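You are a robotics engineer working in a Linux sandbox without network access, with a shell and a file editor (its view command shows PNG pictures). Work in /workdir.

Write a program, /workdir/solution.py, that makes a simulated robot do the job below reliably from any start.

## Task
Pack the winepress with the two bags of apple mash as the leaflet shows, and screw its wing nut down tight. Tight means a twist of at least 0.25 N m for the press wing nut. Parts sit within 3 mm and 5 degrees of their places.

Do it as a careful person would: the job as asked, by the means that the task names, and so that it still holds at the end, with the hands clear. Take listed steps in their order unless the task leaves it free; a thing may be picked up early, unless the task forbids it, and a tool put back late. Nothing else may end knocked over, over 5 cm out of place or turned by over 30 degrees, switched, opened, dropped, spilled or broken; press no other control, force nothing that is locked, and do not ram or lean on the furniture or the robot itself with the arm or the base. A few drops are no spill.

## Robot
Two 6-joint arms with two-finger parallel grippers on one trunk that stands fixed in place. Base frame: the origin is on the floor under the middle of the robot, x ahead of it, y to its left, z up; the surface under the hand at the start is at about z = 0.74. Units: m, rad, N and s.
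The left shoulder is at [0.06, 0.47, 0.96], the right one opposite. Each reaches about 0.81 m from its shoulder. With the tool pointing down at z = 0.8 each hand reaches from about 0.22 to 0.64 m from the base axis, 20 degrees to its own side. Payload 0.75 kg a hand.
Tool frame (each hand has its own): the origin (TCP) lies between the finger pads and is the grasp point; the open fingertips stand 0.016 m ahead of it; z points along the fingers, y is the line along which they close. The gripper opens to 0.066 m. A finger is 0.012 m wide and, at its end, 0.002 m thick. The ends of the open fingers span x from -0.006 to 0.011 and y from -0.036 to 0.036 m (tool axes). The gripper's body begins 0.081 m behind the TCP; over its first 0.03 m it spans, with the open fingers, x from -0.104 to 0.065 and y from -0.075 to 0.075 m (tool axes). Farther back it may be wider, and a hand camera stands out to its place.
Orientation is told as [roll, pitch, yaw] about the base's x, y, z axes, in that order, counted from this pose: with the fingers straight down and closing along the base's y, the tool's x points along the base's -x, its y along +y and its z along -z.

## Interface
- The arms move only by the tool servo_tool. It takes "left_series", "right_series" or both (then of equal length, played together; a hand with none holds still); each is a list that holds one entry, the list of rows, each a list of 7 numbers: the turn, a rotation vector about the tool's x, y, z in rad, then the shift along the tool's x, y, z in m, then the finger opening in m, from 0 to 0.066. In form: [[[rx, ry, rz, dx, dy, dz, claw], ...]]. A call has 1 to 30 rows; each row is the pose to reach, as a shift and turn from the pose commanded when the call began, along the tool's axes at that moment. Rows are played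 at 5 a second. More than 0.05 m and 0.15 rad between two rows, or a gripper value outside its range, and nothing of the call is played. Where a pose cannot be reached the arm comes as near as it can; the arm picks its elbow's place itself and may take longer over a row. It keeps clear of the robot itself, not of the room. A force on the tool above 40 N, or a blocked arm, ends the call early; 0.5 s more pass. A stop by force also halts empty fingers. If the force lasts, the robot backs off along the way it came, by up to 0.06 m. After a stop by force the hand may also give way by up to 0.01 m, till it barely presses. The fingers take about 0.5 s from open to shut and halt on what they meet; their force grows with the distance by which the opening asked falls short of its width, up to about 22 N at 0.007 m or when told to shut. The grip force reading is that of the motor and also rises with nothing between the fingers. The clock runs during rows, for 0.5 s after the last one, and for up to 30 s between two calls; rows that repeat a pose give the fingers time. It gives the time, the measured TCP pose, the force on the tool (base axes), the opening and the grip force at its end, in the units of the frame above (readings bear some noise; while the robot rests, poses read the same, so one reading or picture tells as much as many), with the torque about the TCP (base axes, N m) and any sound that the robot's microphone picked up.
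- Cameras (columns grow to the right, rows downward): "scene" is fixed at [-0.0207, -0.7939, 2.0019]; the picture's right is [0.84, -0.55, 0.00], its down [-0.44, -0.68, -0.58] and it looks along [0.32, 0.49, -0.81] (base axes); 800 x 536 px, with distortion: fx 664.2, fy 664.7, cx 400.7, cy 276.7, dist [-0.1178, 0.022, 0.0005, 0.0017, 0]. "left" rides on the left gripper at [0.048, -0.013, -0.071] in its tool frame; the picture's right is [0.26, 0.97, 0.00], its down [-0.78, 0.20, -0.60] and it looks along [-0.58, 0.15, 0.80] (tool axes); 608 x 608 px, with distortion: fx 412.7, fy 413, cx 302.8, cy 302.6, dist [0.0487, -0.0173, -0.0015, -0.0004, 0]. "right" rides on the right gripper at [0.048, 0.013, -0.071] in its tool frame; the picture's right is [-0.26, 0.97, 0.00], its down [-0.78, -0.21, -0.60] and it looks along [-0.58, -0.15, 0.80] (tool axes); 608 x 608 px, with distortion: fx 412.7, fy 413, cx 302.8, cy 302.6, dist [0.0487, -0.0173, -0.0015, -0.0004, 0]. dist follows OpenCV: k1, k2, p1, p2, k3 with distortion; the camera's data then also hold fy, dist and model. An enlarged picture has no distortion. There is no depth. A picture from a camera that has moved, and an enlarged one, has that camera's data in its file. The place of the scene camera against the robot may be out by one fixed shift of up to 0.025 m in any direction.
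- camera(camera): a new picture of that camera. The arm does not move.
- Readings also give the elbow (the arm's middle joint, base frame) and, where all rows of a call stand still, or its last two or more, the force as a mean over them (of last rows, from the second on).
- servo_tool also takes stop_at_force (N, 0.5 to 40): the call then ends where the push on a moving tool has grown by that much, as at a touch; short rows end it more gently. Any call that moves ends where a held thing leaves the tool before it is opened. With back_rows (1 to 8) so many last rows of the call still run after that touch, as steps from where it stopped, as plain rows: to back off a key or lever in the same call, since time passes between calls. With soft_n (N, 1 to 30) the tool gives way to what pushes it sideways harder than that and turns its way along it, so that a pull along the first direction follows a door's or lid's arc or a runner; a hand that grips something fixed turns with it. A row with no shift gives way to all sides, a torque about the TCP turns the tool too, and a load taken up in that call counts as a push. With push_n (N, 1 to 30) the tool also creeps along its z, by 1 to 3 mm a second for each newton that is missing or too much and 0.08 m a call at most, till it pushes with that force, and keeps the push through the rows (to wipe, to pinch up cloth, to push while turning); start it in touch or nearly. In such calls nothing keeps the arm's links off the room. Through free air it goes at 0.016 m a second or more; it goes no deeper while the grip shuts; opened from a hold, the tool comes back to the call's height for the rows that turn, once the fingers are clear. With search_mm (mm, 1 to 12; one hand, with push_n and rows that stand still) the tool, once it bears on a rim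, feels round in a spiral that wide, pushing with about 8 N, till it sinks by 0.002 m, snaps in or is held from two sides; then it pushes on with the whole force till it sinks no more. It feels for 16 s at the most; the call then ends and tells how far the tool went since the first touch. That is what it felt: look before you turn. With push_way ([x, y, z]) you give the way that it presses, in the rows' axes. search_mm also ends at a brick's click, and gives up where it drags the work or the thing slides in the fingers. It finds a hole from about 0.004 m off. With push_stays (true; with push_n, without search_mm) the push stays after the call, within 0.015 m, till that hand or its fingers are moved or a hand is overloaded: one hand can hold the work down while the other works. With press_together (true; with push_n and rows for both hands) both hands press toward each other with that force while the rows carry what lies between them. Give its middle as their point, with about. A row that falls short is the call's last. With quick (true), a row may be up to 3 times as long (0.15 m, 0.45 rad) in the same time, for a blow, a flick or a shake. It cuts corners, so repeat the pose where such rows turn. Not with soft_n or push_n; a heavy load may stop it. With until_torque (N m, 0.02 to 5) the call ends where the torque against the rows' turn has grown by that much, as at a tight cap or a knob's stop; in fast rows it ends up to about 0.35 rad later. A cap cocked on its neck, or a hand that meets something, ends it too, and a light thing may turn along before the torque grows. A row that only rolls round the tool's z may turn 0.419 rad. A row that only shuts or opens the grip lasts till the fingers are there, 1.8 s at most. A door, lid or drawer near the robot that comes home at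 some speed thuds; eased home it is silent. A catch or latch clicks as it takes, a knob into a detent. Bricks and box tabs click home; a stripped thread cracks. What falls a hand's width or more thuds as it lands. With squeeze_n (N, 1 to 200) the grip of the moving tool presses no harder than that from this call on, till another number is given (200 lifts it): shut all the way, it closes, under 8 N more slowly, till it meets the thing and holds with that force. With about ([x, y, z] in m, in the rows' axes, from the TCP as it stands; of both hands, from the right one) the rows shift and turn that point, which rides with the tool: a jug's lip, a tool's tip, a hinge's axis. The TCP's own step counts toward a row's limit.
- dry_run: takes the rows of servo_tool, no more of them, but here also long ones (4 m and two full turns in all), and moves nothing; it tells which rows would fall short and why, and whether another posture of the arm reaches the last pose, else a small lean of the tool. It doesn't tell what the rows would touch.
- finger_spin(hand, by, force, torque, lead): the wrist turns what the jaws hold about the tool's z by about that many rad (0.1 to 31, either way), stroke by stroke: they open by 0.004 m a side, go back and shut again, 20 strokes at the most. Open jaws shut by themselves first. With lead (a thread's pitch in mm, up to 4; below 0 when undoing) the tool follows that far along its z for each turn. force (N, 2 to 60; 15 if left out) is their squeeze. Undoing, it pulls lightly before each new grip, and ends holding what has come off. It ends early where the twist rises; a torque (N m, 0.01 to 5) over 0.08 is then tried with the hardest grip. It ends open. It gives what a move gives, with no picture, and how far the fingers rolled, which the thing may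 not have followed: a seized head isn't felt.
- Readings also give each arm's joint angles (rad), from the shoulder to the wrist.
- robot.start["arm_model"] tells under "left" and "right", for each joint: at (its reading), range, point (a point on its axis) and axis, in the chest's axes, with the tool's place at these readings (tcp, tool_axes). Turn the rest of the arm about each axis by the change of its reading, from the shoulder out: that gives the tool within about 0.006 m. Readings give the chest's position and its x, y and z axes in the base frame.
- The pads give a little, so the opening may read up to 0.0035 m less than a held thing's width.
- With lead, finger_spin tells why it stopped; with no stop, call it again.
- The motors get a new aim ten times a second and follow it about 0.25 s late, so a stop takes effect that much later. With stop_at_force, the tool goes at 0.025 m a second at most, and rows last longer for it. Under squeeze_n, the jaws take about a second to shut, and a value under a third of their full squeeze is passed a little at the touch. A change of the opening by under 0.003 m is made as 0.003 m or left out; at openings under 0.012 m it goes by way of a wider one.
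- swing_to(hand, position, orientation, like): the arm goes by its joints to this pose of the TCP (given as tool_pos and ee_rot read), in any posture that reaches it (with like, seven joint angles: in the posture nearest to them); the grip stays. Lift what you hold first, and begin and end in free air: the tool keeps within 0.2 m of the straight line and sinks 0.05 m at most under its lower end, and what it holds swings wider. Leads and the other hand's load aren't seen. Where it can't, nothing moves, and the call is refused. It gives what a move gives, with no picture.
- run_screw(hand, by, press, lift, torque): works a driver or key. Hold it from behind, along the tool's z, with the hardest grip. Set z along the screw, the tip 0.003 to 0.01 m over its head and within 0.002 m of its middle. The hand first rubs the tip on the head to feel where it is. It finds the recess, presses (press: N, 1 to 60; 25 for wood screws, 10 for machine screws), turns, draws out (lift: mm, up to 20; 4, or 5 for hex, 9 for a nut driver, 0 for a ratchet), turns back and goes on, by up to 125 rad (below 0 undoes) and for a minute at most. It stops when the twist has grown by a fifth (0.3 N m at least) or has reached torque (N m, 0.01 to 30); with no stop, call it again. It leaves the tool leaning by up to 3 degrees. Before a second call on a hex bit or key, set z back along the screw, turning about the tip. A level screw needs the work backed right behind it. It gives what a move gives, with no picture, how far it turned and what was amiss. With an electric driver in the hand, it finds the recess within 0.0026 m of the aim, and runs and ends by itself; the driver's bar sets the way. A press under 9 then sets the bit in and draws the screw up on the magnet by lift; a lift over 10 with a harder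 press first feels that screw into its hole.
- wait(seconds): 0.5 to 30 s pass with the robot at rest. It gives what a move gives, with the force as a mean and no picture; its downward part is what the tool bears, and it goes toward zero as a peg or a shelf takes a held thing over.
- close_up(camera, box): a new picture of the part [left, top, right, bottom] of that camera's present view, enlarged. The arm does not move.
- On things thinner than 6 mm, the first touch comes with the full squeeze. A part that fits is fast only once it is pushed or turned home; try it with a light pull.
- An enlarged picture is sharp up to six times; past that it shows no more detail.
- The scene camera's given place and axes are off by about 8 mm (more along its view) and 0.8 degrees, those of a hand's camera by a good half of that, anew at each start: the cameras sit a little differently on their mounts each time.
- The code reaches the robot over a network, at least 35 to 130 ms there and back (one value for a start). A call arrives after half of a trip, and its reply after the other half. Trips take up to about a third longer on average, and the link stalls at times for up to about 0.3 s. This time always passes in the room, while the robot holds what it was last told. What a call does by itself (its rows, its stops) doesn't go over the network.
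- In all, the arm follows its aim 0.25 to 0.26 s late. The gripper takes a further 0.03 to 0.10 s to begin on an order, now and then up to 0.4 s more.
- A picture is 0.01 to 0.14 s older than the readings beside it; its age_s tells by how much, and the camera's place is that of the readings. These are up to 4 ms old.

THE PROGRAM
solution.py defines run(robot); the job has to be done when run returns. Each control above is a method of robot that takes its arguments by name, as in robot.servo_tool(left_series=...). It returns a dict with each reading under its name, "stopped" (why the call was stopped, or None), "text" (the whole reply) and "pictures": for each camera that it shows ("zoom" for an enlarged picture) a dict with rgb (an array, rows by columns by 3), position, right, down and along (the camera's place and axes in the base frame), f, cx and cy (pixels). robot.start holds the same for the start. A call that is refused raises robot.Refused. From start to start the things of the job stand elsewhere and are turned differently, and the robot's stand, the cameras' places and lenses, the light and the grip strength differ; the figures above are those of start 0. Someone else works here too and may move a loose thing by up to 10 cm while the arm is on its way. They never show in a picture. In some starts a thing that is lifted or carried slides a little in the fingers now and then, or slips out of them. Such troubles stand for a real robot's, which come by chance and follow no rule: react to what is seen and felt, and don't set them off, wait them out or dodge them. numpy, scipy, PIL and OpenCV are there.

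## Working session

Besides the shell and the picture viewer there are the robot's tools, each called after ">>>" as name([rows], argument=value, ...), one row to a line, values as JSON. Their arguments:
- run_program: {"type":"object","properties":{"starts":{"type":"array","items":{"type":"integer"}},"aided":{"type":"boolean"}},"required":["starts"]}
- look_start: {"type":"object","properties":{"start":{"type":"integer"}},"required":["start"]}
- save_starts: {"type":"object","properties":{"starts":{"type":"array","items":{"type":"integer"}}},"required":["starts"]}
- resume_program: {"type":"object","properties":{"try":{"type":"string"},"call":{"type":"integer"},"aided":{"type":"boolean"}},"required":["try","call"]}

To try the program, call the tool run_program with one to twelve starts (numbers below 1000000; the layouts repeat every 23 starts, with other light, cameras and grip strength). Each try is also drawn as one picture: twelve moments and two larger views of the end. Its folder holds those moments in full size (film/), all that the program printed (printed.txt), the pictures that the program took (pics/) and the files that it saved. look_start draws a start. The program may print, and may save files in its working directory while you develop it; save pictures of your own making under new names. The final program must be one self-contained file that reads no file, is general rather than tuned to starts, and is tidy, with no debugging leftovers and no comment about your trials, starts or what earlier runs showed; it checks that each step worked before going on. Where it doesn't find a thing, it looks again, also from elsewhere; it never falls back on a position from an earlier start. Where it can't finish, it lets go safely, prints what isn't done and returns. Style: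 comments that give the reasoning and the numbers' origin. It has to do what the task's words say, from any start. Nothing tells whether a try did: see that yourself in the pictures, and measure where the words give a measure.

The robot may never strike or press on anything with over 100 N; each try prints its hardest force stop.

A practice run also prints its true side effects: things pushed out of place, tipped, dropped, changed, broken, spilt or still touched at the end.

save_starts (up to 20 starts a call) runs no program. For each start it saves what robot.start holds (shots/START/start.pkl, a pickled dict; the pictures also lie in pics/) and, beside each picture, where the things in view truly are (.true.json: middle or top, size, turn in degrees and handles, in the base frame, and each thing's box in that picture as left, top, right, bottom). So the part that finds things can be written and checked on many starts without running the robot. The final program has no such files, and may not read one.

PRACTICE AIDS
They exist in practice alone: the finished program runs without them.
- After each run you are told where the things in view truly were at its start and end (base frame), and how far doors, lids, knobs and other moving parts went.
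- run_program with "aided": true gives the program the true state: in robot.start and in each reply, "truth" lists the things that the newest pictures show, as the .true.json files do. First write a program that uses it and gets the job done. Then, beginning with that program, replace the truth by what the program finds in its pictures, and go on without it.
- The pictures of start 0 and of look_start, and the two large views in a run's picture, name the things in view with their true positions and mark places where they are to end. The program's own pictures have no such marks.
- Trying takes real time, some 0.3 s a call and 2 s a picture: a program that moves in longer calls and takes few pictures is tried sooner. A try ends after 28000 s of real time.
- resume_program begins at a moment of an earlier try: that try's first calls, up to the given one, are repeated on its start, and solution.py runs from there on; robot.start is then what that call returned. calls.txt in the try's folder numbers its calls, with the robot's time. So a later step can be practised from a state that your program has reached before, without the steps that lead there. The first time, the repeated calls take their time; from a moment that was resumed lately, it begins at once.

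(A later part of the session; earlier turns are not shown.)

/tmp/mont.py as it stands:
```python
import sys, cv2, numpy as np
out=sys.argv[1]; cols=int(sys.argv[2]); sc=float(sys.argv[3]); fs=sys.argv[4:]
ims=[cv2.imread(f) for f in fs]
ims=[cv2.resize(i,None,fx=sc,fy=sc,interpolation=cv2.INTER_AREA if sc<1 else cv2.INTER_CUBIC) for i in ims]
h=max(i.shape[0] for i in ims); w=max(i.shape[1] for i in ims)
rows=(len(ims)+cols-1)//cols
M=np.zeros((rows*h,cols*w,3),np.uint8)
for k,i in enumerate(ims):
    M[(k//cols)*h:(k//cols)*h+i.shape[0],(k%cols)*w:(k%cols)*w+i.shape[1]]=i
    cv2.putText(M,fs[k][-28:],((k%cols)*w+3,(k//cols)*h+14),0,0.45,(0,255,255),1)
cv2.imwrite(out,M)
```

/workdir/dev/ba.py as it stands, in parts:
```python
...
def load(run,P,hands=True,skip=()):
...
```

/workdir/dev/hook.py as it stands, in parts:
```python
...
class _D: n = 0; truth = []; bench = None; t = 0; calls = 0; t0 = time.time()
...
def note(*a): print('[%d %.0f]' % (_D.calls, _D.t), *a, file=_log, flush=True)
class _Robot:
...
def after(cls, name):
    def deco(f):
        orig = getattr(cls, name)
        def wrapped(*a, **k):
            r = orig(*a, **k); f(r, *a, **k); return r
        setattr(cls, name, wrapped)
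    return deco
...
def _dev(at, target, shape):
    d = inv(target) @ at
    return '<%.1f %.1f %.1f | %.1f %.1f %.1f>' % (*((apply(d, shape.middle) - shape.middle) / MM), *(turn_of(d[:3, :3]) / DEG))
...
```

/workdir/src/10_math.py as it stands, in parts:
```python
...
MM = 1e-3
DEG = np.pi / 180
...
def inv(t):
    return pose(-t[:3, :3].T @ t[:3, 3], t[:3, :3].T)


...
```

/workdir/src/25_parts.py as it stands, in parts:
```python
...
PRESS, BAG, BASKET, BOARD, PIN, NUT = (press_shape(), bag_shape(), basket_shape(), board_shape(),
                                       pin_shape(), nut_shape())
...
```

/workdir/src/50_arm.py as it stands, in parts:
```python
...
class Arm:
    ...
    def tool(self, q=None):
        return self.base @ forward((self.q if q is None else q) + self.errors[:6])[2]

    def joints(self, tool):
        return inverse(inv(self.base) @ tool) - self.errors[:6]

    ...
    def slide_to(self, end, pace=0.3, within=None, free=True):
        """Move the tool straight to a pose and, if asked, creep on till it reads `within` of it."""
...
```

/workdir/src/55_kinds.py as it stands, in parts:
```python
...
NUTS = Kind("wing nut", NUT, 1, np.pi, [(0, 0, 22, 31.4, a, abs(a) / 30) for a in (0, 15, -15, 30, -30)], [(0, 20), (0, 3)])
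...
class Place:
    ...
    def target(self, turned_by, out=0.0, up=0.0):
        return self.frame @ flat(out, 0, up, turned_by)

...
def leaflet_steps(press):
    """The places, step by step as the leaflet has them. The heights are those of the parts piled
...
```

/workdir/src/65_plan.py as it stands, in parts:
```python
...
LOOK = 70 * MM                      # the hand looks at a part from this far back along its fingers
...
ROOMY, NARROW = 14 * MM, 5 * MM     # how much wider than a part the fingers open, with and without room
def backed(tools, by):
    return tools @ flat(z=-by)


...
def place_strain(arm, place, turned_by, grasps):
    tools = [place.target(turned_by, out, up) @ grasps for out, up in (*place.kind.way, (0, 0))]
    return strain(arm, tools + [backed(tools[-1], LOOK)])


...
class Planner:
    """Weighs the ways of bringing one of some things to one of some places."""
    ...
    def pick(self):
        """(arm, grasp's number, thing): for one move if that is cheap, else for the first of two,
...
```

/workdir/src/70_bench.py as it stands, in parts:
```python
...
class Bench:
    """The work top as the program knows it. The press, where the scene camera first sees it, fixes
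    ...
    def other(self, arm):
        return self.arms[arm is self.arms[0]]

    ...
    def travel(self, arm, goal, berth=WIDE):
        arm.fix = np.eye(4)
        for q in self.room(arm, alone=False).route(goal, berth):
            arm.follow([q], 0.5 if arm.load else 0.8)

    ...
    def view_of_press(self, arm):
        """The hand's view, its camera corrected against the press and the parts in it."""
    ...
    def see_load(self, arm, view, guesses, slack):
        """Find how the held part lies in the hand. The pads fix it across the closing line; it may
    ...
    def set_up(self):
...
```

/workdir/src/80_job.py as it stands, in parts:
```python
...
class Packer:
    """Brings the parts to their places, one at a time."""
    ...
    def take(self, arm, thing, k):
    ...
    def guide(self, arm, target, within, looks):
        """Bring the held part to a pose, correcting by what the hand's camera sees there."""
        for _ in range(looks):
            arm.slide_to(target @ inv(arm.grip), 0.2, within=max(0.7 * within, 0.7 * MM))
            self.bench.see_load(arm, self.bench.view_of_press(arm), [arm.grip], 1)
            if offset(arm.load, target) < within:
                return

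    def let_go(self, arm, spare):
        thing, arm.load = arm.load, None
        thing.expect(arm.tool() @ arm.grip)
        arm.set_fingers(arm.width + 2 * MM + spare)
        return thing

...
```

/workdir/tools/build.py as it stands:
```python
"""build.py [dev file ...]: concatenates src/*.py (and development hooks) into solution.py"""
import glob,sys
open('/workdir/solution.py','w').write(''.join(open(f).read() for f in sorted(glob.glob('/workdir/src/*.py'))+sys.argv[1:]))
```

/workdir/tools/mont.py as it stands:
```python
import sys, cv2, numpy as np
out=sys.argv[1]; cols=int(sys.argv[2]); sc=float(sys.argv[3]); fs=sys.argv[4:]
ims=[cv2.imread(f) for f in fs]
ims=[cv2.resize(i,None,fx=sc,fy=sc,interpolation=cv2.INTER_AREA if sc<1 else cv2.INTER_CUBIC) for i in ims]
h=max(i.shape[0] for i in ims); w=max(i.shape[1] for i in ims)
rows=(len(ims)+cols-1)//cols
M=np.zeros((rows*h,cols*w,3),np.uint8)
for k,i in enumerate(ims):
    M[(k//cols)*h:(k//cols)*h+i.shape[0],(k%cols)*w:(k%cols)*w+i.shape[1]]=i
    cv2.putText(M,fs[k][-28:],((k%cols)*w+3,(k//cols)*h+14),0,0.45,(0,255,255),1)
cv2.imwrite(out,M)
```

```bash
cd /workdir && grep -v calib runs/013_start2/log.txt | tail -n +16 | cut -c1-200
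```

```text
[51 118] PICK bag right [ 0.3  -0.08  0.77] site [ 30. -21.  56.] lean 20 
[53 123]   locate f60 bag 60 1.00 err (-1.6 1.3 2.2 | -0.9 t0.1)
[57 127]   locate f61 bag 149 1.00 err (-1.8 1.0 4.1 | -0.6 t0.1)
[59 129]   locate f62 bag 257 1.00 err (-1.8 0.5 3.8 | -0.6 t0.1)
[62 132]   load f64 116 0.99 slid <-0.6 0.5 -0.6 | 0.8 0.2 -0.6> err (-1.2 -0.3 3.4 | -0.8 t0.4)  w 41.2 F [ 0.5  0.5 -4.1]
[67 148]   load f66 117 0.98 slid <-0.1 0.9 0.2 | 2.6 -0.3 1.3> err (0.7 0.4 3.3 | -1.6 t2.7) f65 392 0.93 fix [-0.4  0.4 -1.1] 0.17 w 40.7 F [ 0.5 -0.8 -1.2]
[69 150]   load f68 116 1.00 slid <0.1 0.0 0.1 | 0.1 -0.0 0.2> err (1.1 0.5 5.9 | -1.6 t0.1) f67 301 0.96 fix [-0.2 -0.1 -1.9] 0.08 w 40.7 F [-3.2 -2.  -2.9]
[69 150]  guided <0.1 -0.5 -0.1 | -0.1 -0.1 0.4> true <-1.0 -1.0 -6.0 | 0.0 0.0 2.0>
[71 152]   load f70 116 1.00 slid <0.0 0.0 -0.0 | 0.0 0.0 0.1> err (1.2 0.5 5.8 | -1.9 t0.1) f69 276 0.93 fix [-0.4  0.6 -1.5] 0.17 w 40.7 F [ 1.1 -0.7  1.4]
[71 152]  guided <0.2 0.5 -0.2 | 0.1 -0.0 0.1> true <-1.0 -0.0 -6.0 | 0.0 0.0 2.0>
[77 157]   load f72 115 1.00 slid <-0.0 0.3 -0.0 | 0.1 -0.1 0.4> err (1.4 0.7 4.7 | -0.8 t0.3) f71 294 0.91 fix [-0.2 -0.  -1.7] 0.13 w 40.7 F [-2.2 -1.7 -0.4]
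[81 160]   load f74 115 0.98 slid <-0.0 0.2 0.1 | 0.1 -0.0 0.2> err (1.0 0.7 4.4 | -0.9 t0.1) f73 308 0.89 fix [-0.   0.2 -1.4] 0.18 w 40.7 F [-2.3 -2.7 -0.1]
[81 160]  guided <-0.0 0.7 0.4 | 0.1 -0.1 0.1> true <-1.0 -0.0 -4.0 | 0.0 0.0 1.0>
[83 162]   load f76 116 0.98 slid <-0.0 0.4 0.3 | 0.2 -0.1 0.4> err (1.3 -0.5 1.9 | -0.6 t0.5) f75 296 0.89 fix [-0.7  0.1 -2.1] 0.11 w 40.7 F [-1.9 -1.1  4.6]
[88 167] PUT f79 bag 174 0.96 <0.1 -0.0 2.9 | 0.9 -0.5 0.1> TRUE <-1.0 -0.0 0.0 | 0.0 0.0 1.0> real 90 cpu 17
[88 167] PICK bag left [0.38 0.17 0.77] site [ 30. -16.  56.] lean 36 
[93 182]   locate f80 bag 75 1.00 err (0.9 1.2 0.9 | -0.6 t0.0)
[97 186]   locate f81 bag 169 0.99 err (2.7 2.3 1.1 | -0.4 t0.1)
[100 189]   locate f82 bag 274 0.98 err (2.8 2.4 1.1 | -0.4 t0.2)
[103 192]   load f84 107 0.87 slid <0.2 1.9 -0.8 | 0.8 0.3 -0.1> err (2.3 0.6 1.6 | -1.3 t0.8) f78 482 0.90 fix [-1.6  0.7 -1.6] 0.30 w 42.2 F [ 2.3 -1.1 -4. ]
[107 200]   load f86 88 0.88 slid <0.7 0.0 0.1 | -0.5 -0.9 0.2> err (-1.5 0.7 2.1 | -0.7 t0.7) f85 41 0.88 fix [ 0.  -0.1 -0.1] 0.14 w 42.2 F [ 0.7 -1.1 -0.3]
[113 206]   load f88 106 0.83 slid <0.2 -0.3 -0.0 | -0.1 0.0 -0.4> err (-1.4 1.3 1.1 | -1.4 t0.8) f87 39 0.87 fix [-0.1 -0.1  0.2] 0.02 w 42.2 F [-2.3  2.8 -2.8]
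[119 211]   load f90 82 0.89 slid <-0.0 0.1 -0.0 | -0.1 0.0 0.2> err (-1.6 1.8 1.5 | -1.7 t0.1) f89 37 0.97 fix [ 0.4 -0.1  0.5] 0.08 w 42.1 F [-0.6  0.1 -0.7]
[119 211]  guided <-0.4 0.2 0.5 | -0.1 -0.1 0.3> true <-2.0 2.0 -1.0 | -0.0 -0.0 2.0>
[121 213]   load f92 90 0.99 slid <0.1 -0.3 0.1 | 0.1 0.3 -0.3> err (-2.7 -0.4 -0.3 | -1.6 t0.6) f91 118 0.84 fix [-0.3 -1.8 -2.3] 0.06 w 42.1 F [ 0.   0.1 -1.3]
[127 218]   load f94 86 1.00 slid <0.0 0.0 0.0 | 0.1 0.0 0.2> err (-2.1 -0.4 0.6 | -1.4 t0.2) f93 128 0.88 fix [-0.5 -1.7 -1.1] 0.36 w 42.1 F [ 3.7 -4.7 -3.1]
[127 218]  guided <-0.9 -1.6 -0.4 | -0.1 0.2 0.6> true <-3.0 -2.0 -1.0 | -0.0 -0.0 2.0>
[133 224]   load f96 81 1.00 slid <0.0 0.1 0.2 | 0.1 -0.0 0.2> err (-2.0 -0.3 1.3 | -1.0 t0.4) f95 130 0.93 fix [-0.3 -1.4 -0.4] 0.31 w 42.1 F [ 0.2 -1.5 -3.6]
[138 228]   load f98 84 0.99 slid <-0.0 -0.1 -0.0 | -0.1 0.0 0.3> err (-2.0 -0.3 1.0 | -0.7 t0.1) f97 133 0.94 fix [-0.6 -1.5 -0.4] 0.31 w 42.1 F [ 4.8 -6.4 -3.4]
[138 228]  guided <-0.0 0.3 0.0 | -0.0 0.1 0.3> true <-2.0 -0.0 -1.0 | -0.0 -0.0 1.0>
[140 229]   load f100 85 0.99 slid <0.0 -0.1 0.1 | 0.0 0.2 -0.1> err (-2.4 0.5 0.8 | -1.0 t0.4) f99 138 0.94 fix [-0.9 -1.9 -0.6] 0.31 w 42.1 F [-2.5  2.9  0. ]
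[145 234] PUT f103 bag 157 0.99 <-0.4 -1.8 1.3 | 0.8 -0.5 0.5> TRUE <-2.0 1.0 0.0 | -0.0 -0.0 1.0> real 126 cpu 21
[145 234] PICK basket half right [ 0.59 -0.15  0.79] site [ 61. -12.  86.] lean 28 
[150 249]   locate f104 basket half 226 0.91 err (1.3 -0.8 1.4 | -0.2 t0.1)
[156 255]   locate f105 basket half 519 0.90 err (1.0 -1.0 2.0 | -0.2 t0.1)
[162 260]   locate f106 basket half 848 0.88 err (1.2 -0.9 1.9 | -0.2 t0.2)
[166 265]   load f108 212 0.92 slid <-0.2 -0.0 0.3 | 0.1 0.4 0.1> err (1.8 -1.1 1.9 | -0.5 t0.6) f102 302 0.85 fix [ 0.3 -0.9 -0.8] 0.14 w 8.6 F [ 1.  -0.2 -2.8]
[170 275]   load f110 212 0.92 slid <0.2 -0.1 -0.3 | -0.1 -0.1 -0.1> err (0.8 0.4 2.2 | -0.2 t1.0) f109 284 0.85 fix [-0.6  0.5 -0.2] 0.27 w 8.6 F [ 0.2  0.3 -0.1]
[173 277]   load f112 211 0.93 slid <0.0 -0.0 0.0 | -0.0 -0.0 -0.0> err (0.4 0.1 1.2 | -0.2 t0.3) f111 289 0.83 fix [-1.1  0.1 -0.9] 0.11 w 8.6 F [ 0.5 -0.9 -2.1]
[173 277]  guided <0.3 -0.1 0.2 | -0.1 0.3 -0.2> true <0.7 -0.0 -1.0 | 0.0 0.0 0.0>
[179 284]   load f114 198 0.79 slid <0.7 0.2 -3.4 | -1.3 -1.3 0.2> err (-0.2 -1.3 7.6 | 0.1 t2.0) f113 141 0.75 fix [-1.3  0.2  0.2] 0.10 w 8.6 F [ 2.7  3.2 -2.1]
[184 289]   load f116 196 0.85 slid <-0.5 -0.6 -1.2 | -0.5 0.5 0.2> err (0.0 -0.7 4.9 | 0.2 t1.0) f115 155 0.86 fix [-0.2  0.3  0.1] 0.14 w 8.6 F [ 2.   2.3 -1.5]
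[184 289]  guided <-1.3 -1.3 -1.1 | -0.7 0.8 0.2> true <-1.3 -2.0 -6.0 | 0.0 0.0 0.0>
[190 295]   load f118 173 0.73 slid <0.7 0.3 -0.6 | 0.4 -0.5 -0.3> err (-0.1 -0.5 2.0 | -0.3 t0.5) f117 142 0.72 fix [-0.9  0.4 -1.1] 0.17 w 8.6 F [-3.8 -1.5  9.6]
[196 300]   load f120 167 0.81 slid <0.2 0.1 -0.1 | 0.3 -0.0 -0.2> err (0.3 -0.8 2.2 | 0.2 t0.5) f119 155 0.71 fix [-0.9  0.1 -1. ] 0.12 w 8.6 F [ 0.6  1.5 -2. ]
[202 305]   load f122 158 0.86 slid <0.2 0.2 -0.2 | 0.2 -0.2 -0.2> err (0.4 -1.1 1.3 | -0.2 t0.4) f121 126 0.66 fix [-0.5  0.2 -0.9] 0.04 w 8.6 F [2.  1.6 0.9]
[208 310]   load f124 156 0.81 slid <-0.0 -0.2 -0.1 | -0.0 -0.0 0.2> err (0.5 -0.4 1.2 | -0.6 t0.3) f123 129 0.70 fix [-0.5  0.2 -1.2] 0.05 w 8.6 F [2.3 2.2 1.7]
[208 310]  guided <0.2 1.4 -0.8 | 0.3 -0.1 0.4> true <0.7 1.0 -2.0 | -0.0 -0.0 1.0>
[210 312]   load f126 155 0.83 slid <0.2 0.1 -0.2 | 0.1 -0.3 0.1> err (0.4 -0.4 1.0 | -0.0 t0.2) f125 127 0.67 fix [-0.3  0.  -1.1] 0.09 w 8.6 F [-1.6 -2.9  9.6]
[215 317] PUT f129 basket half 377 0.91 <1.3 0.3 2.0 | 0.3 -2.8 0.2> TRUE <-0.3 -0.0 1.0 | 0.0 0.0 0.0> real 169 cpu 24
[215 317] PICK basket half right [0.51 0.12 0.79] site [ 53. -33.  86.] lean 36 
[218 325]   locate f130 basket half 410 0.92 err (-1.2 -1.7 0.7 | 0.1 t0.3)
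[224 331]   locate f131 basket half 832 0.92 err (-1.5 -1.8 1.0 | 0.1 t0.3)
[229 336]   locate f132 basket half 1288 0.91 err (-1.6 -1.8 1.3 | 0.0 t0.2)
[232 340]   load f134 467 0.92 slid <0.4 -0.3 -0.6 | 0.1 0.7 1.0> err (-1.5 -0.5 1.5 | 0.1 t0.8) f128 274 0.85 fix [-0.2  0.6 -0.6] 0.09 w 8.8 F [ 1.2  0.5 -3.8]
[236 350]   load f136 470 0.94 slid <-0.3 -1.6 -3.3 | -2.8 0.9 -0.2> err (-1.1 -0.2 6.4 | -0.1 t3.1) f135 71 0.68 fix [1.  1.4 0.9] 0.31 w 8.6 F [ 0.8 -0.1  0.8]
[242 356]   load f138 483 0.95 slid <-0.0 -0.1 0.0 | -0.0 -0.1 -0.0> err (0.8 -1.8 2.0 | -0.2 t0.4) f137 46 0.78 fix [2.  0.2 0.8] 0.18 w 8.6 F [ 1.8  0.8 -2. ]
[245 358]   load f140 470 0.95 slid <-0.0 0.0 -0.0 | -0.0 0.1 -0.0> err (-1.0 -0.6 1.3 | 0.0 t0.1) f139 59 0.66 fix [0.7 0.7 0.7] 0.08 w 8.6 F [ 0.3  0.1 -2.2]
[245 358]  guided <-1.3 0.4 0.3 | -0.1 -0.0 0.0> true <-0.3 1.0 -1.0 | 0.0 0.0 0.0>
[248 362]   load f142 315 0.96 slid <-0.0 -0.3 0.1 | -0.2 -0.2 -0.0> err (-0.8 -1.2 2.7 | 0.2 t0.5) f141 68 0.93 fix [0.8 1.1 1.7] 0.24 w 8.6 F [-2.5 -1.3 -0.9]
[248 362]  guided <-0.1 0.8 0.7 | -0.0 -0.5 0.2> true <0.7 2.0 -2.0 | 0.0 0.0 0.0>
[250 364]   load f144 234 0.95 slid <-0.4 -0.7 -0.6 | -0.7 0.1 0.1> err (-1.3 -1.4 -0.7 | 0.3 t0.7) f143 132 0.80 fix [ 1.4  1.4 -0.6] 0.14 w 8.6 F [0.8 0.5 0.3]
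[256 369]   load f146 228 0.95 slid <-0.1 0.1 0.4 | 0.2 0.0 0.0> err (-1.4 -1.8 1.3 | 0.4 t0.4) f145 135 0.87 fix [ 0.6  1.6 -0.6] 0.24 w 8.6 F [-1.2 -0.9 -0.9]
[261 374]   load f148 233 0.94 slid <0.1 0.1 0.2 | 0.1 -0.1 -0.0> err (-1.5 -1.2 0.5 | -0.3 t0.3) f147 127 0.85 fix [ 0.8  1.5 -0.5] 0.19 w 8.6 F [-2.4 -1.  -2.3]
[267 379]   load f150 237 0.95 slid <-0.1 -0.4 -0.5 | -0.5 -0.0 0.0> err (-1.0 -1.7 -0.6 | -0.3 t0.6) f149 122 0.84 fix [1.3 1.3 0.2] 0.30 w 8.6 F [-2.3 -1.8 -1.6]
[267 379]  guided <0.7 -0.7 -0.6 | -0.5 0.1 -0.3> true <1.7 1.0 0.0 | 0.0 0.0 0.0>
[269 380]   load f152 228 0.95 slid <-0.2 0.0 0.4 | 0.1 0.2 0.2> err (-1.3 -1.4 0.1 | -0.2 t0.2) f151 139 0.82 fix [ 1.2  1.4 -0.4] 0.12 w 8.6 F [-0.9 -0.1  1.8]
[274 386] PUT f155 basket half 466 0.94 <-1.2 0.4 1.3 | -0.0 0.2 0.9> TRUE <0.7 2.0 1.0 | 0.0 0.0 1.0> real 207 cpu 27
[274 386] PICK pin right [ 0.35 -0.21  0.77] site [ 0.  0. 11.] lean 0 
[277 392]   locate f156 pin 45 0.76 err (-0.0 -0.2 0.4 | -1.0 t0.1)
[283 398]   locate f157 pin 111 0.76 err (0.4 -0.7 1.5 | -1.0 t0.3)
[285 400]   locate f158 pin 216 0.76 err (0.8 -1.1 3.2 | -1.0 t0.5)
[293 409]   load f160 46 0.63 slid <0.3 -0.9 0.6 | -0.1 -0.6 -1.1> err (-0.1 -1.4 3.9 | -1.8 t1.5) f154 221 0.96 fix [0.4 0.5 0.3] 0.21 w 7.0 F [-0.4  0.6 -1.5]
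[296 415]   load f162 47 0.85 slid <0.1 0.1 -0.8 | -0.3 -1.2 -0.1> err (-0.7 -1.0 2.0 | -1.4 t1.2) f161 555 0.79 fix [-1.   0.  -1.7] 0.27 w 7.0 F [-3.2 -2.4 -0.8]
[300 418]   load f164 46 0.85 slid <-0.1 0.0 0.0 | -0.2 -0.0 0.0> err (-0.1 -1.3 1.6 | -0.9 t0.2) f163 581 0.77 fix [-1.1 -0.4 -1.7] 0.28 w 7.0 F [-0.1  0.3 -2.4]
[300 418]  guided <0.1 0.8 1.1 | -0.2 -0.1 0.1> true <-0.0 -0.5 -0.5 | -0.0 -0.0 1.0>
[304 422]   load f166 46 0.83 slid <0.0 0.0 -0.0 | -0.1 -0.2 0.3> err (-0.9 -0.6 1.4 | -0.8 t0.3) f165 582 0.80 fix [-1.2  0.4 -1.8] 0.32 w 7.0 F [-0.8 -1.6 -0.3]
[310 427]   load f168 46 0.78 slid <0.0 0.1 0.1 | 0.1 0.1 -0.0> err (-0.4 -0.7 1.1 | -1.4 t0.3) f167 590 0.76 fix [-1.3  0.4 -1.5] 0.34 w 7.0 F [0.2 0.1 2. ]
[316 432]   load f170 46 0.83 slid <-0.0 0.0 0.0 | -0.0 -0.1 0.1> err (-0.4 -0.6 1.9 | -1.5 t0.6) f169 597 0.78 fix [-1.  -0.1 -1.9] 0.37 w 7.0 F [ 0.6  0.6 -1.6]
[322 438]   load f172 46 0.85 slid <-0.0 -0.0 0.1 | -0.1 0.1 0.1> err (-0.7 -0.7 1.9 | -0.4 t0.4) f171 583 0.79 fix [-1.4 -0.  -1.6] 0.33 w 7.0 F [ 0.1  1.1 -1. ]
[322 438]  guided <-0.3 -0.8 1.4 | -0.3 0.3 0.6> true <-1.0 -1.5 -0.5 | -0.0 -0.0 1.0>
[324 440]   load f174 41 0.90 slid <0.0 0.1 0.0 | 0.2 -0.2 0.2> err (-1.2 -1.3 1.9 | -0.9 t0.4) f173 598 0.78 fix [-2.1 -0.1 -1.8] 0.38 w 7.0 F [-0.5 -0.2 11.8]
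[329 445] PUT f177 pin 92 0.91 <-0.9 -0.3 2.2 | -0.1 0.8 0.2> TRUE <-1.0 -1.5 0.5 | -0.0 -0.0 1.0> real 240 cpu 30
[329 445] PICK pin right [ 0.31 -0.25  0.77] site [ 0.  0. 11.] lean 20 
[331 449]   locate f178 pin 40 0.97 err (-0.1 1.2 -0.3 | 0.6 t0.7)
[337 455]   locate f179 pin 88 0.94 err (0.0 1.0 -0.0 | -0.1 t0.7)
[341 459]   locate f180 pin 169 0.91 err (-0.0 0.7 1.2 | -0.4 t0.5)
[344 462]   load f182 40 0.88 slid <-0.1 0.4 -0.9 | -0.4 0.2 -0.3> err (0.6 0.7 0.5 | -0.0 t1.6) f176 656 0.78 fix [-1.7  0.3 -1.3] 0.32 w 7.0 F [ 0.4 -0.1 -1.7]
[347 468]   load f184 40 0.68 slid <0.2 0.1 1.5 | 0.1 -0.1 -0.5> err (-0.3 -0.9 1.9 | -0.7 t0.8) f183 462 0.73 fix [-1.8 -0.5 -0.4] 0.38 w 7.0 F [-3.  -3.7 -0.3]
[350 471]   load f186 40 0.65 slid <0.0 0.1 0.2 | 0.1 0.0 -0.1> err (-0.8 -1.4 1.7 | -1.1 t0.2) f185 459 0.76 fix [-1.4 -0.8  0.6] 0.54 w 7.0 F [3.5 4.8 0.2]
[350 471]  guided <-0.2 -0.1 0.2 | 0.2 0.1 -0.1> true <-1.0 -1.5 -1.5 | -0.0 -0.0 1.0>
[352 472]   load f188 40 0.62 slid <-0.1 0.1 0.2 | 0.1 0.0 -0.1> err (-0.8 -1.1 1.5 | -1.0 t0.2) f187 428 0.75 fix [-1.3 -0.9 -0.9] 0.53 w 7.0 F [ 0.2  1.5 -1.3]
[358 478]   load f190 40 0.62 slid <-0.0 0.0 0.2 | -0.1 -0.1 -0.1> err (-0.7 -0.7 1.6 | -1.1 t0.3) f189 393 0.75 fix [-1.1 -1.  -0.5] 0.57 w 7.0 F [ 0.8  1.9 -1.6]
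[364 483]   load f192 40 0.65 slid <0.0 0.1 0.2 | 0.0 -0.0 0.0> err (-0.9 -0.9 1.3 | -0.9 t0.2) f191 433 0.73 fix [-0.8 -1.1 -0.7] 0.49 w 7.0 F [ 1.9  4.4 -0.4]
[364 483]  guided <-0.1 0.4 0.8 | 0.1 -0.2 0.1> true <-1.0 -0.5 -0.5 | -0.0 -0.0 1.0>
[366 485]   load f194 39 0.64 slid <0.0 0.1 0.2 | 0.3 0.0 0.0> err (-0.9 -2.2 4.0 | -1.1 t0.4) f193 416 0.67 fix [-1.1 -2.4  1. ] 0.73 w 7.0 F [-0.1  0.4  3.7]
[371 490] PUT f197 pin 98 0.91 <-1.3 0.8 3.7 | 0.1 0.6 1.0> TRUE <-1.0 -1.5 0.5 | -0.0 -0.0 2.0> real 266 cpu 33
[371 490] PICK board left [0.55 0.37 0.75] site [ 28. -12.  24.] lean 44 
[374 500]   locate f198 board 173 0.88 err (-0.1 0.1 -1.3 | -0.2 t0.3)
[376 502]   locate f199 board 385 0.90 err (-0.3 -0.4 -1.3 | -0.2 t0.4)
[378 504]   locate f200 board 623 0.88 err (-0.4 -0.2 -1.2 | -0.1 t0.4)
[381 507]   load f202 239 0.77 slid <-0.3 0.2 0.5 | -0.0 0.3 0.2> err (-0.3 -0.2 -1.2 | -0.1 t0.1) f196 434 0.70 fix [-0.2 -1.6 -0.4] 0.44 w 17.2 F [ 2.8  0.2 -2.4]
[382 509] STOPPED servo_tool stopped in row 7 (left hand): the held thing left the tool; the commanded pose is now the measured one
[382 509] TROUBLE f202 the left arm was stopped: stopped in row 7 (left hand): the held thing left the tool; the commanded pose is now the measured one
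[382 509] Traceback (most recent call last):
  File "solution.py", line 1671, in run
    Packer(b).pack()
    ~~~~~~~~~~~~~~^^
  File "solution.py", line 1570, in pack
    self.bring_one(open_places)
    ~~~~~~~~~~~~~~^^^^^^^^^^^^^
  File "solution.py", line 1559, in bring_one
    self.put(arm, *offer)
    ~~~~~~~~^^^^^^^^^^^^^
  File "solution.py", line 1618, in wrapped
    r = orig(*a, **k); f(r, *a, **k); return r
  File "solution.py", line 1519, in put
    bench.travel(arm, arm.joints(place.target(turned_by, *kind.way[0]) @ inv(arm.grip)))
    ~~~~~~~~~~~~^^^^^^^^^^^^^^^^^^^^^^^^^^^^^^^^^^^^^^^^^^^^^^^^^^^^^^^^^^^^^^^^^^^^^^^^
  File "solution.py", line 1295, in travel
    arm.follow([q], 0.5 if arm.load else 0.8)
    ~~~~~~~~~~^^^^^^^^^^^^^^^^^^^^^^^^^^^^^^^
  File "solution.py", line 862, in follow
    raise Trouble(f"the {self.name} arm was stopped: {stopped}")
<run_path>.Trouble: the left arm was stopped: stopped in row 7 (left hand): the held thing left the tool; the commanded pose is now the measured one

[382 509] done real 274 cpu 34
```

```bash
cd /workdir && (git --version && git init -q . 2>/dev/null; printf 'runs\nshots\nv\npics\nstart0\n*.pkl\n__pycache__\n' > .gitignore; git add -A >/dev/null 2>&1; git -c user.name=a -c user.email=a@b commit -qm "first packing" ) ; sed -n '1,4p;380,384p' runs/013_start2/calls.txt | cut -c1-200; cd runs/013_start2; python3 /workdir/tools/mont.py /workdir/v/b.png 3 0.9 f0072.jpg f0120.jpg f0146.jpg f0171.jpg f0177.jpg f0192.jpg
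```

```text
1 0.8 s swing_to
2 5.0 s servo_tool
3 5.8 s swing_to
4 9.9 s servo_tool
380 506.8 s servo_tool
381 506.9 s camera
382 509.1 s servo_toolbash: git: command not found
bash: git: command not found
```

View /workdir/v/b.png

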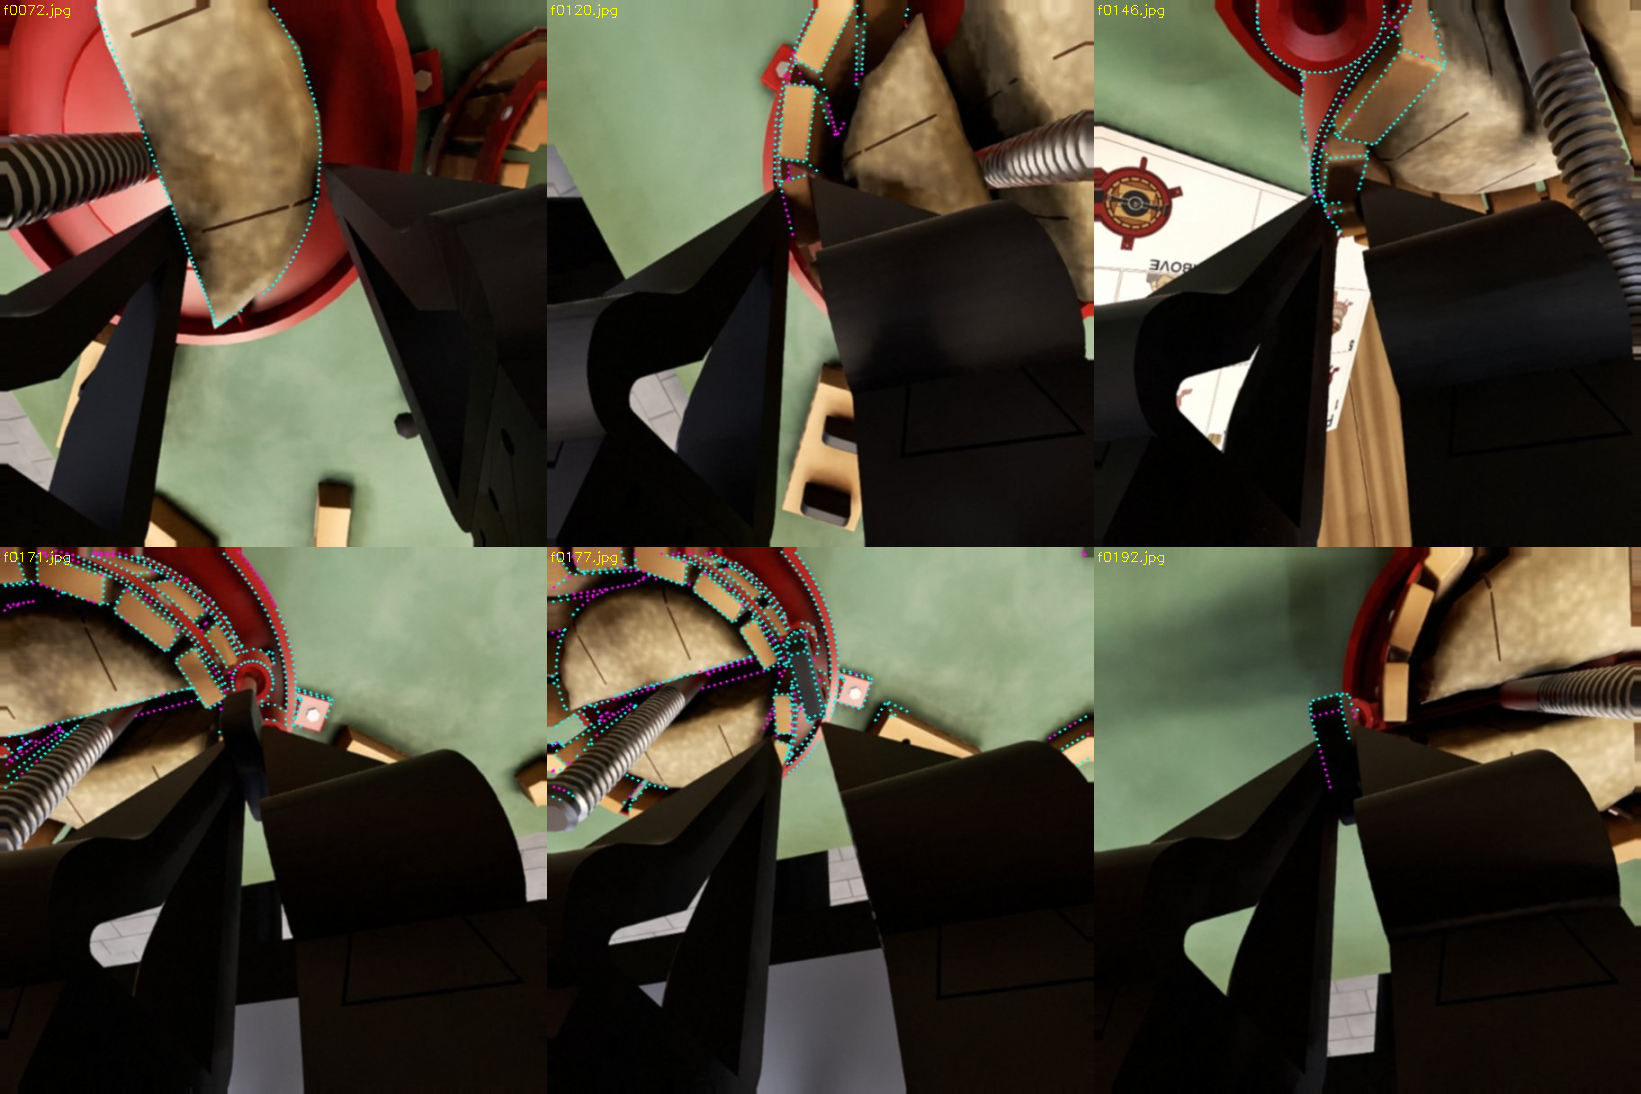

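```bash
cd /workdir && mkdir -p bak && cp -r src bak/01 && cat >> dev/hook.py <<'EOF'

# ---- checkpoints
import io
def _globals():
    g = {}
    for k, v in list(globals().items()):
        if isinstance(v, (Shape, Kind)): g[k] = v
        if isinstance(v, type) and k[0] != '_': g[k] = v
    return g
def checkpoint(obj):
    names = {id(v): k for k, v in _globals().items()}
    class P(pickle.Pickler):
        def persistent_id(s, o): return 'robot' if isinstance(o, _Robot) else names.get(id(o))
    with open('state_%d.pkl' % _D.calls, 'wb') as f: P(f).dump(obj)
    note('checkpoint', _D.calls)
def restore(path, robot):
    r = _Robot(robot); g = _globals()
    class U(pickle.Unpickler):
        def persistent_load(s, k): return r if k == 'robot' else g[k]
    _D.calls = int(path.split('_')[-1][:-4])
    o = U(open(path, 'rb')).load(); _D.bench = getattr(o, 'bench', o)
    return o
_D.views = []
@after(Bench, 'look')
def _(view, b, arm, spot):
    _D.views.append(dict(call=_D.calls, arm=arm.name, q=arm.q.copy(), tool=inv(arm.fix) @ arm.tool(), mount=arm.mount, width=arm.width, view=view.camera, load=arm.load and arm.load.kind.name, grip=arm.grip, truth=_D.truth, other=b.other(arm).q.copy(),
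                         press=b.press.pose, things=[(t.kind.name, t.pose, bool(t.place), t is arm.load) for t in b.things]))
def dump_views():
    for v in _D.views: v['view'] = getattr(v['view'], 'pose', v['view'])
    pickle.dump((_D.views, [(a.errors, a.given_mount, a.sightings) for a in _D.bench.arms]), open('views.pkl', 'wb'))
EOF
cat > dev/exp_nut.py <<'EOF'
def run(robot):
    b = Bench(robot)
    try:
        b.set_up(); P = Packer(b); checkpoint(P)
        place = leaflet_steps(b.press.pose)[-1][0]
        pl = Planner(b, [t for t in b.things if t.kind is NUTS], [place]); arm, k, nut = pl.pick(); P.take(arm, nut, k)
        ok = np.array([place_strain(arm, place, t, inv(arm.grip)[None])[0] for t in place.turns]); note(ok)
        runs = [next((n for n in range(24) if ok[(i - n) % 24] == np.inf or abs(arm.joints(place.target(place.turns[(i - n) % 24]) @ inv(arm.grip)) - arm.joints(place.target(place.turns[(i - max(n - 1, 0)) % 24]) @ inv(arm.grip))).max() > 1), 24) for i in range(24)]
        i = int(np.argmax(runs)); yaw = place.turns[i]; note('runs', runs)
        b.travel(arm, arm.joints(place.target(yaw, 0, .02) @ inv(arm.grip))); b.see_load(arm, b.view_of_press(arm), [arm.grip], 3)
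        P.guide(arm, place.target(yaw, 0, .01), MM, 3); P.guide(arm, place.target(yaw, 0, .003), .7 * MM, 4)
        P.yaw, P.n, P.place = yaw, runs[i], place; checkpoint(P)
        def show(tag):
            v = b.view_of_press(arm); b.see_load(arm, v, [arm.grip], 1); t = [t for t in _D.truth if 'nut' in t['name']]
            note(tag, _dev(nut.pose, place.target(yaw), NUT), t and (t[0]['centre'], t[0]['foot_top_z'], t[0]['yaw']), 'T', _D.last.get(arm.name + '_torque'))
        for up in (0, -2, -4, -6, -8):
            arm.slide_to(place.target(yaw, 0, up * MM) @ inv(arm.grip), .15, free=False); note(_D.last['text'][:0], _D.last[arm.name + '_torque']); show('down %d' % up)
        for n in range(1, runs[i]):
            arm.slide_to(place.target(yaw - n * 15 * DEG, 0, -8 * MM) @ inv(arm.grip), .3, free=False); note(_D.last[arm.name + '_torque']); show('turn %d' % n)
        P.let_go(arm, ROOMY); arm.slide_to(backed(arm.tool(arm.goal), LOOK)); b.view_of_press(arm); note([t for t in _D.truth if 'nut' in t['name']]); checkpoint(P)
    except Exception: note(traceback.format_exc())
    dump_views(); note('done real %.0f cpu %.0f' % (time.time() - _D.t0, time.process_time()))
EOF
python3 tools/build.py dev/hook.py dev/exp_nut.py
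```

```text
(no output)
```

>>> run_program(starts=[2], aided=true)

```text
start 2: the program ran to its end; ended at 207 s after 132 calls; force stops 0; side effects: none; picture: runs/014_start2/film.png
truly, at the start (base frame, m): apple mash bag middle [0.369, 0.16, 0.774], turned 29.0 degrees; basket half middle [0.498, 0.112, 0.785], turned -101.0 degrees; locking pin middle [0.343, -0.222, 0.768], turned -129.0 degrees; press board middle [0.326, 0.361, 0.755], turned 140.0 degrees; press block middle [0.509, -0.498, 0.751], turned 20.0 degrees; press block middle [0.444, -0.412, 0.751], turned -107.0 degrees; apple mash bag middle [0.296, -0.098, 0.774], turned 75.0 degrees; basket half middle [0.585, -0.157, 0.785], turned 86.0 degrees; locking pin middle [0.31, -0.262, 0.768], turned -129.0 degrees; press board middle [0.538, 0.361, 0.755], turned 130.0 degrees; press block middle [0.309, -0.393, 0.751], turned -65.0 degrees; press block middle [0.621, -0.412, 0.751], turned 55.0 degrees; press wing nut middle [0.573, -0.297, 0.757], turned -176.0 degrees; pin holder middle [0.327, -0.242, 0.755], turned -129.0 degrees
truly, at the end (base frame, m): apple mash bag middle [0.369, 0.16, 0.774], turned 29.0 degrees; basket half middle [0.498, 0.112, 0.785], turned -101.0 degrees; locking pin middle [0.343, -0.222, 0.768], turned -129.0 degrees; press board middle [0.326, 0.361, 0.755], turned 140.0 degrees; press block middle [0.509, -0.498, 0.751], turned 20.0 degrees; press block middle [0.444, -0.412, 0.751], turned -107.0 degrees; apple mash bag middle [0.296, -0.098, 0.774], turned 75.0 degrees; basket half middle [0.585, -0.157, 0.785], turned 86.0 degrees; locking pin middle [0.31, -0.262, 0.768], turned -129.0 degrees; press board middle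 [0.538, 0.361, 0.755], turned 130.0 degrees; press block middle [0.309, -0.393, 0.751], turned -65.0 degrees; press block middle [0.621, -0.412, 0.751], turned 55.0 degrees; press wing nut middle [0.45, -0.1, 0.973], turned 166.0 degrees; pin holder middle [0.327, -0.242, 0.755], turned -129.0 degrees; leaflet middle [0.802, -0.028, 0.873], turned -96.0 degrees
```

```bash
cd /workdir && grep -v calib runs/014_start2/log.txt | tail -n +16 | cut -c1-210
```

```text
[52 121] checkpoint 52
[52 121] PICK wing nut right [ 0.58 -0.28  0.76] site [ 0.  0. 22.] lean 20 
[54 126]   locate f60 wing nut 208 0.92 err (-2.0 -1.7 1.6 | -0.4 t0.2)
[60 132]   locate f61 wing nut 438 0.92 err (-2.1 -1.4 1.3 | -0.2 t0.4)
[64 136]   locate f62 wing nut 748 0.89 err (-2.1 -1.3 1.2 | -0.3 t0.3)
[67 139]   load f64 300 0.87 slid <0.2 1.2 0.2 | 0.1 -0.1 0.3> err (-1.8 -0.9 1.3 | -0.5 t0.6)  w 30.4 F [ 1.2  0.2 -5.8]
[67 139] [0.07 0.   0.   0.   0.   0.   0.12 0.67  inf  inf  inf  inf  inf  inf  inf  inf  inf  inf  inf  inf  inf  inf  inf 0.47]
[67 139] runs [2, 3, 4, 5, 6, 7, 8, 9, 0, 0, 0, 0, 0, 0, 0, 0, 0, 0, 0, 0, 0, 0, 0, 1]
[71 149]   load f66 297 0.91 slid <-0.0 0.1 0.1 | -0.0 0.2 -0.1> err (0.2 -2.2 2.9 | -0.2 t0.6) f65 75 1.00 fix [-0.7 -0.1 -0.9] 0.15 w 30.4 F [-0.4 -1.  -2.7]
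[77 154]   load f68 299 0.90 slid <0.0 -0.0 0.0 | -0.0 -0.0 -0.0> err (-0.5 -1.1 2.1 | 0.2 t0.3) f67 69 0.99 fix [ 0.2 -0.2 -1. ] 0.08 w 30.4 F [ 1.2  0.8 -5.1]
[83 159]   load f70 299 0.90 slid <0.0 -0.0 -0.0 | 0.0 0.0 -0.0> err (-0.1 -1.0 2.2 | -0.1 t0.1) f69 77 0.97 fix [-0.2  0.  -0.6] 0.06 w 30.4 F [ 4.2  4.7 -3.5]
[83 159]  guided <-0.0 0.1 0.2 | 0.1 0.0 -0.1> true <1.0 -0.3 -2.0 | -0.0 0.0 -0.0>
[89 165]   load f72 299 0.89 slid <-0.0 0.0 0.0 | -0.0 -0.0 0.0> err (0.4 -1.4 1.4 | -0.3 t0.2) f71 92 0.95 fix [ 0.1  0.2 -0.7] 0.01 w 30.4 F [ 0.1  0.2 -2.7]
[95 170]   load f74 299 0.90 slid <0.0 0.0 0.0 | 0.0 0.0 -0.0> err (-0.2 -0.9 1.7 | 0.0 t0.1) f73 90 0.97 fix [-0.   0.1 -0.8] 0.02 w 30.4 F [-4.4 -2.6 -4. ]
[101 175]   load f76 299 0.90 slid <0.0 -0.0 0.0 | 0.0 0.1 -0.0> err (-0.5 -1.4 1.9 | -0.2 t0.1) f75 89 1.00 fix [-0.1  0.1 -1.1] 0.04 w 30.4 F [-2.  -1.6 -2.7]
[103 176]   load f78 299 0.89 slid <-0.0 0.0 0.0 | -0.1 -0.0 0.0> err (-0.5 -1.1 1.5 | 0.2 t0.2) f77 88 0.99 fix [ 0.1  0.1 -0.7] 0.02 w 30.4 F [ 2.6  2.3 -3.8]
[103 176]  guided <-0.2 -0.5 0.5 | -0.2 -0.0 0.2> true <0.7 -1.2 -1.0 | -0.0 0.0 -0.0>
[103 176] checkpoint 103
[104 178]  [-0.14, 0.08, 0.02]
[105 178]   load f80 299 0.90 slid <-0.0 -0.0 0.0 | 0.1 0.1 -0.0> err (-0.4 -0.8 1.6 | 0.1 t0.3) f79 90 0.99 fix [-0.1  0.2 -1. ] 0.03 w 30.4 F [ 4.1  4.1 -3.1]
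[105 178] down 0 <0.0 -0.7 1.6 | -0.3 -0.0 0.1> ([0.451, -0.099, 0.982], [0.965, 1.0], -75.0) T None
[106 179]  [-0.04, 0.06, 0.0]
[107 179]   load f82 296 0.91 slid <0.0 0.0 -0.1 | 0.0 -0.0 0.0> err (-0.0 -1.4 1.8 | -0.3 t0.5) f81 85 0.99 fix [-0.2  0.1 -0.7] 0.05 w 30.4 F [-4.2 -4.5  3.1]
[107 179] down -2 <-0.7 -0.8 1.8 | -0.1 -0.5 -0.3> ([0.451, -0.099, 0.982], [0.965, 0.999], -75.0) T None
[108 180]  [-0.18, 0.21, 0.04]
[109 180]   load f84 299 0.91 slid <-0.0 -0.0 0.0 | 0.1 -0.0 -0.0> err (-0.0 -1.5 1.8 | -0.3 t0.5) f83 86 0.99 fix [-0.2  0.  -0.7] 0.06 w 30.4 F [-1.5 -2.2  5.4]
[109 180] down -4 <-0.7 -0.8 1.8 | -0.0 -0.5 -0.3> ([0.451, -0.099, 0.982], [0.965, 0.999], -75.0) T None
[110 181]  [-0.27, 0.27, 0.04]
[111 181]   load f86 299 0.91 slid <-0.1 0.0 0.1 | 0.2 0.6 -0.1> err (0.1 -1.1 1.3 | -0.5 t0.1) f85 83 0.98 fix [-0.2  0.5 -0.2] 0.10 w 30.4 F [-1.6 -2.5 10.4]
[111 181] down -6 <-0.4 -1.1 1.3 | -0.0 -0.0 -0.5> ([0.451, -0.099, 0.982], [0.965, 1.0], -75.0) T None
[112 182]  [-0.08, 0.06, 0.02]
[113 182]   load f88 301 0.90 slid <-0.0 0.0 0.0 | 0.0 0.3 -0.1> err (0.2 -1.3 1.9 | -0.4 t0.9) f87 78 0.99 fix [ 0.3  0.1 -0.8] 0.03 w 30.4 F [ 2.8  1.8 -1.6]
[113 182] down -8 <-0.3 -0.1 0.9 | -0.9 0.0 -0.4> ([0.45, -0.099, 0.982], [0.964, 1.0], -75.0) T None
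[114 185] [-0.02, 0.18, 0.07]
[115 185]   load f90 298 0.89 slid <-0.0 -0.0 -0.0 | -0.1 -0.3 -0.0> err (-0.0 -0.9 1.1 | -0.1 t0.4) f89 107 0.93 fix [-0.1  0.3 -0.7] 0.05 w 30.2 F [ 4.5  2.8 -2.7]
[115 185] turn 1 <-0.8 0.2 -6.9 | -0.1 -0.4 -15.1> ([0.45, -0.1, 0.974], [0.957, 0.991], -90.0) T None
[116 188] [-0.19, 0.27, 0.07]
[117 188]   load f92 298 0.90 slid <-0.0 0.0 -0.0 | 0.0 -0.1 -0.0> err (-0.2 -0.5 0.8 | 0.1 t0.4) f91 113 0.95 fix [ 0.2  0.5 -1. ] 0.05 w 30.4 F [ 2.4  1.9 -1.7]
[117 188] turn 2 <-0.5 0.3 -7.2 | -0.1 -0.4 -29.9> ([0.45, -0.1, 0.974], [0.957, 0.991], -105.0) T None
[118 190] [-0.03, 0.34, 0.05]
[119 190]   load f94 301 0.91 slid <-0.0 -0.0 -0.0 | -0.1 -0.4 0.0> err (0.0 -0.6 0.7 | -0.1 t0.3) f93 123 0.95 fix [ 0.2  0.7 -0.9] 0.12 w 30.4 F [ 2.7  2.  -0.3]
[119 190] turn 3 <-0.6 0.1 -7.3 | -0.1 -0.3 -45.1> ([0.45, -0.1, 0.974], [0.957, 0.991], -120.0) T None
[120 193] [-0.02, -0.13, 0.01]
[121 193]   load f96 298 0.92 slid <-0.0 0.0 0.1 | 0.0 -0.4 -0.0> err (-0.7 -0.5 1.2 | -0.4 t0.3) f95 158 0.93 fix [-0.1  0.4 -0.5] 0.08 w 30.4 F [ 4.5  4.6 -6.2]
[121 193] turn 4 <-0.4 0.8 -6.8 | -0.0 -0.3 -59.4> ([0.45, -0.1, 0.974], [0.957, 0.991], -134.0) T None
[122 195] [0.17, -0.19, 0.05]
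[123 195]   load f98 291 0.90 slid <-0.0 -0.0 0.0 | -0.3 -0.7 0.1> err (-0.5 -0.4 1.0 | 0.4 t0.4) f97 122 0.98 fix [ 0.4  0.5 -0.3] 0.10 w 30.4 F [-2.6 -4.2 -3.1]
[123 195] turn 5 <-0.2 0.6 -7.0 | -0.4 -0.3 -74.6> ([0.45, -0.1, 0.974], [0.957, 0.991], -150.0) T None
[124 198] [-0.16, -0.25, 0.06]
[125 198]   load f100 290 0.89 slid <0.1 -0.0 -0.1 | -0.2 -0.3 -0.0> err (-0.5 -0.2 0.9 | 0.2 t0.4) f99 108 0.99 fix [ 0.4  0.1 -1.2] 0.01 w 30.4 F [-2.7 -3.6 -1.6]
[125 198] turn 6 <-0.1 0.6 -7.1 | -0.4 -0.2 -88.8> ([0.45, -0.1, 0.974], [0.957, 0.991], -164.0) T None
[126 200] [-0.04, 0.13, 0.07]
[127 200]   load f102 288 0.92 slid <0.0 -0.0 0.0 | 0.1 -0.5 -0.1> err (-0.4 -0.1 0.7 | 0.3 t0.2) f101 119 0.98 fix [ 0.7  0.1 -0.2] 0.12 w 30.4 F [-3.  -4.1 -2.9]
[127 200] turn 7 <0.0 0.4 -7.3 | -0.2 -0.2 -104.7> ([0.45, -0.1, 0.974], [0.957, 0.991], -180.0) T None
[128 203] [-0.1, -0.16, 0.11]
[129 203]   load f104 289 0.92 slid <0.0 -0.0 -0.0 | 0.0 -0.4 -0.0> err (-0.2 -0.0 1.4 | -0.2 t0.1) f103 126 0.98 fix [ 0.3  0.4 -0.3] 0.06 w 30.4 F [-3.  -2.2 -1.6]
[129 203] turn 8 <0.0 0.2 -7.6 | -0.1 -0.1 -119.2> ([0.45, -0.1, 0.973], [0.956, 0.99], 166.0) T None
[132 207] [{'name': 'press wing nut', 'centre': [0.45, -0.1, 0.973], 'size': [0.122, 0.065, 0.034], 'yaw': 166.0, 'tilt': 0, 'foot_top_z': [0.956, 0.99]}]
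[132 207] checkpoint 132
[132 207] done real 107 cpu 18
```

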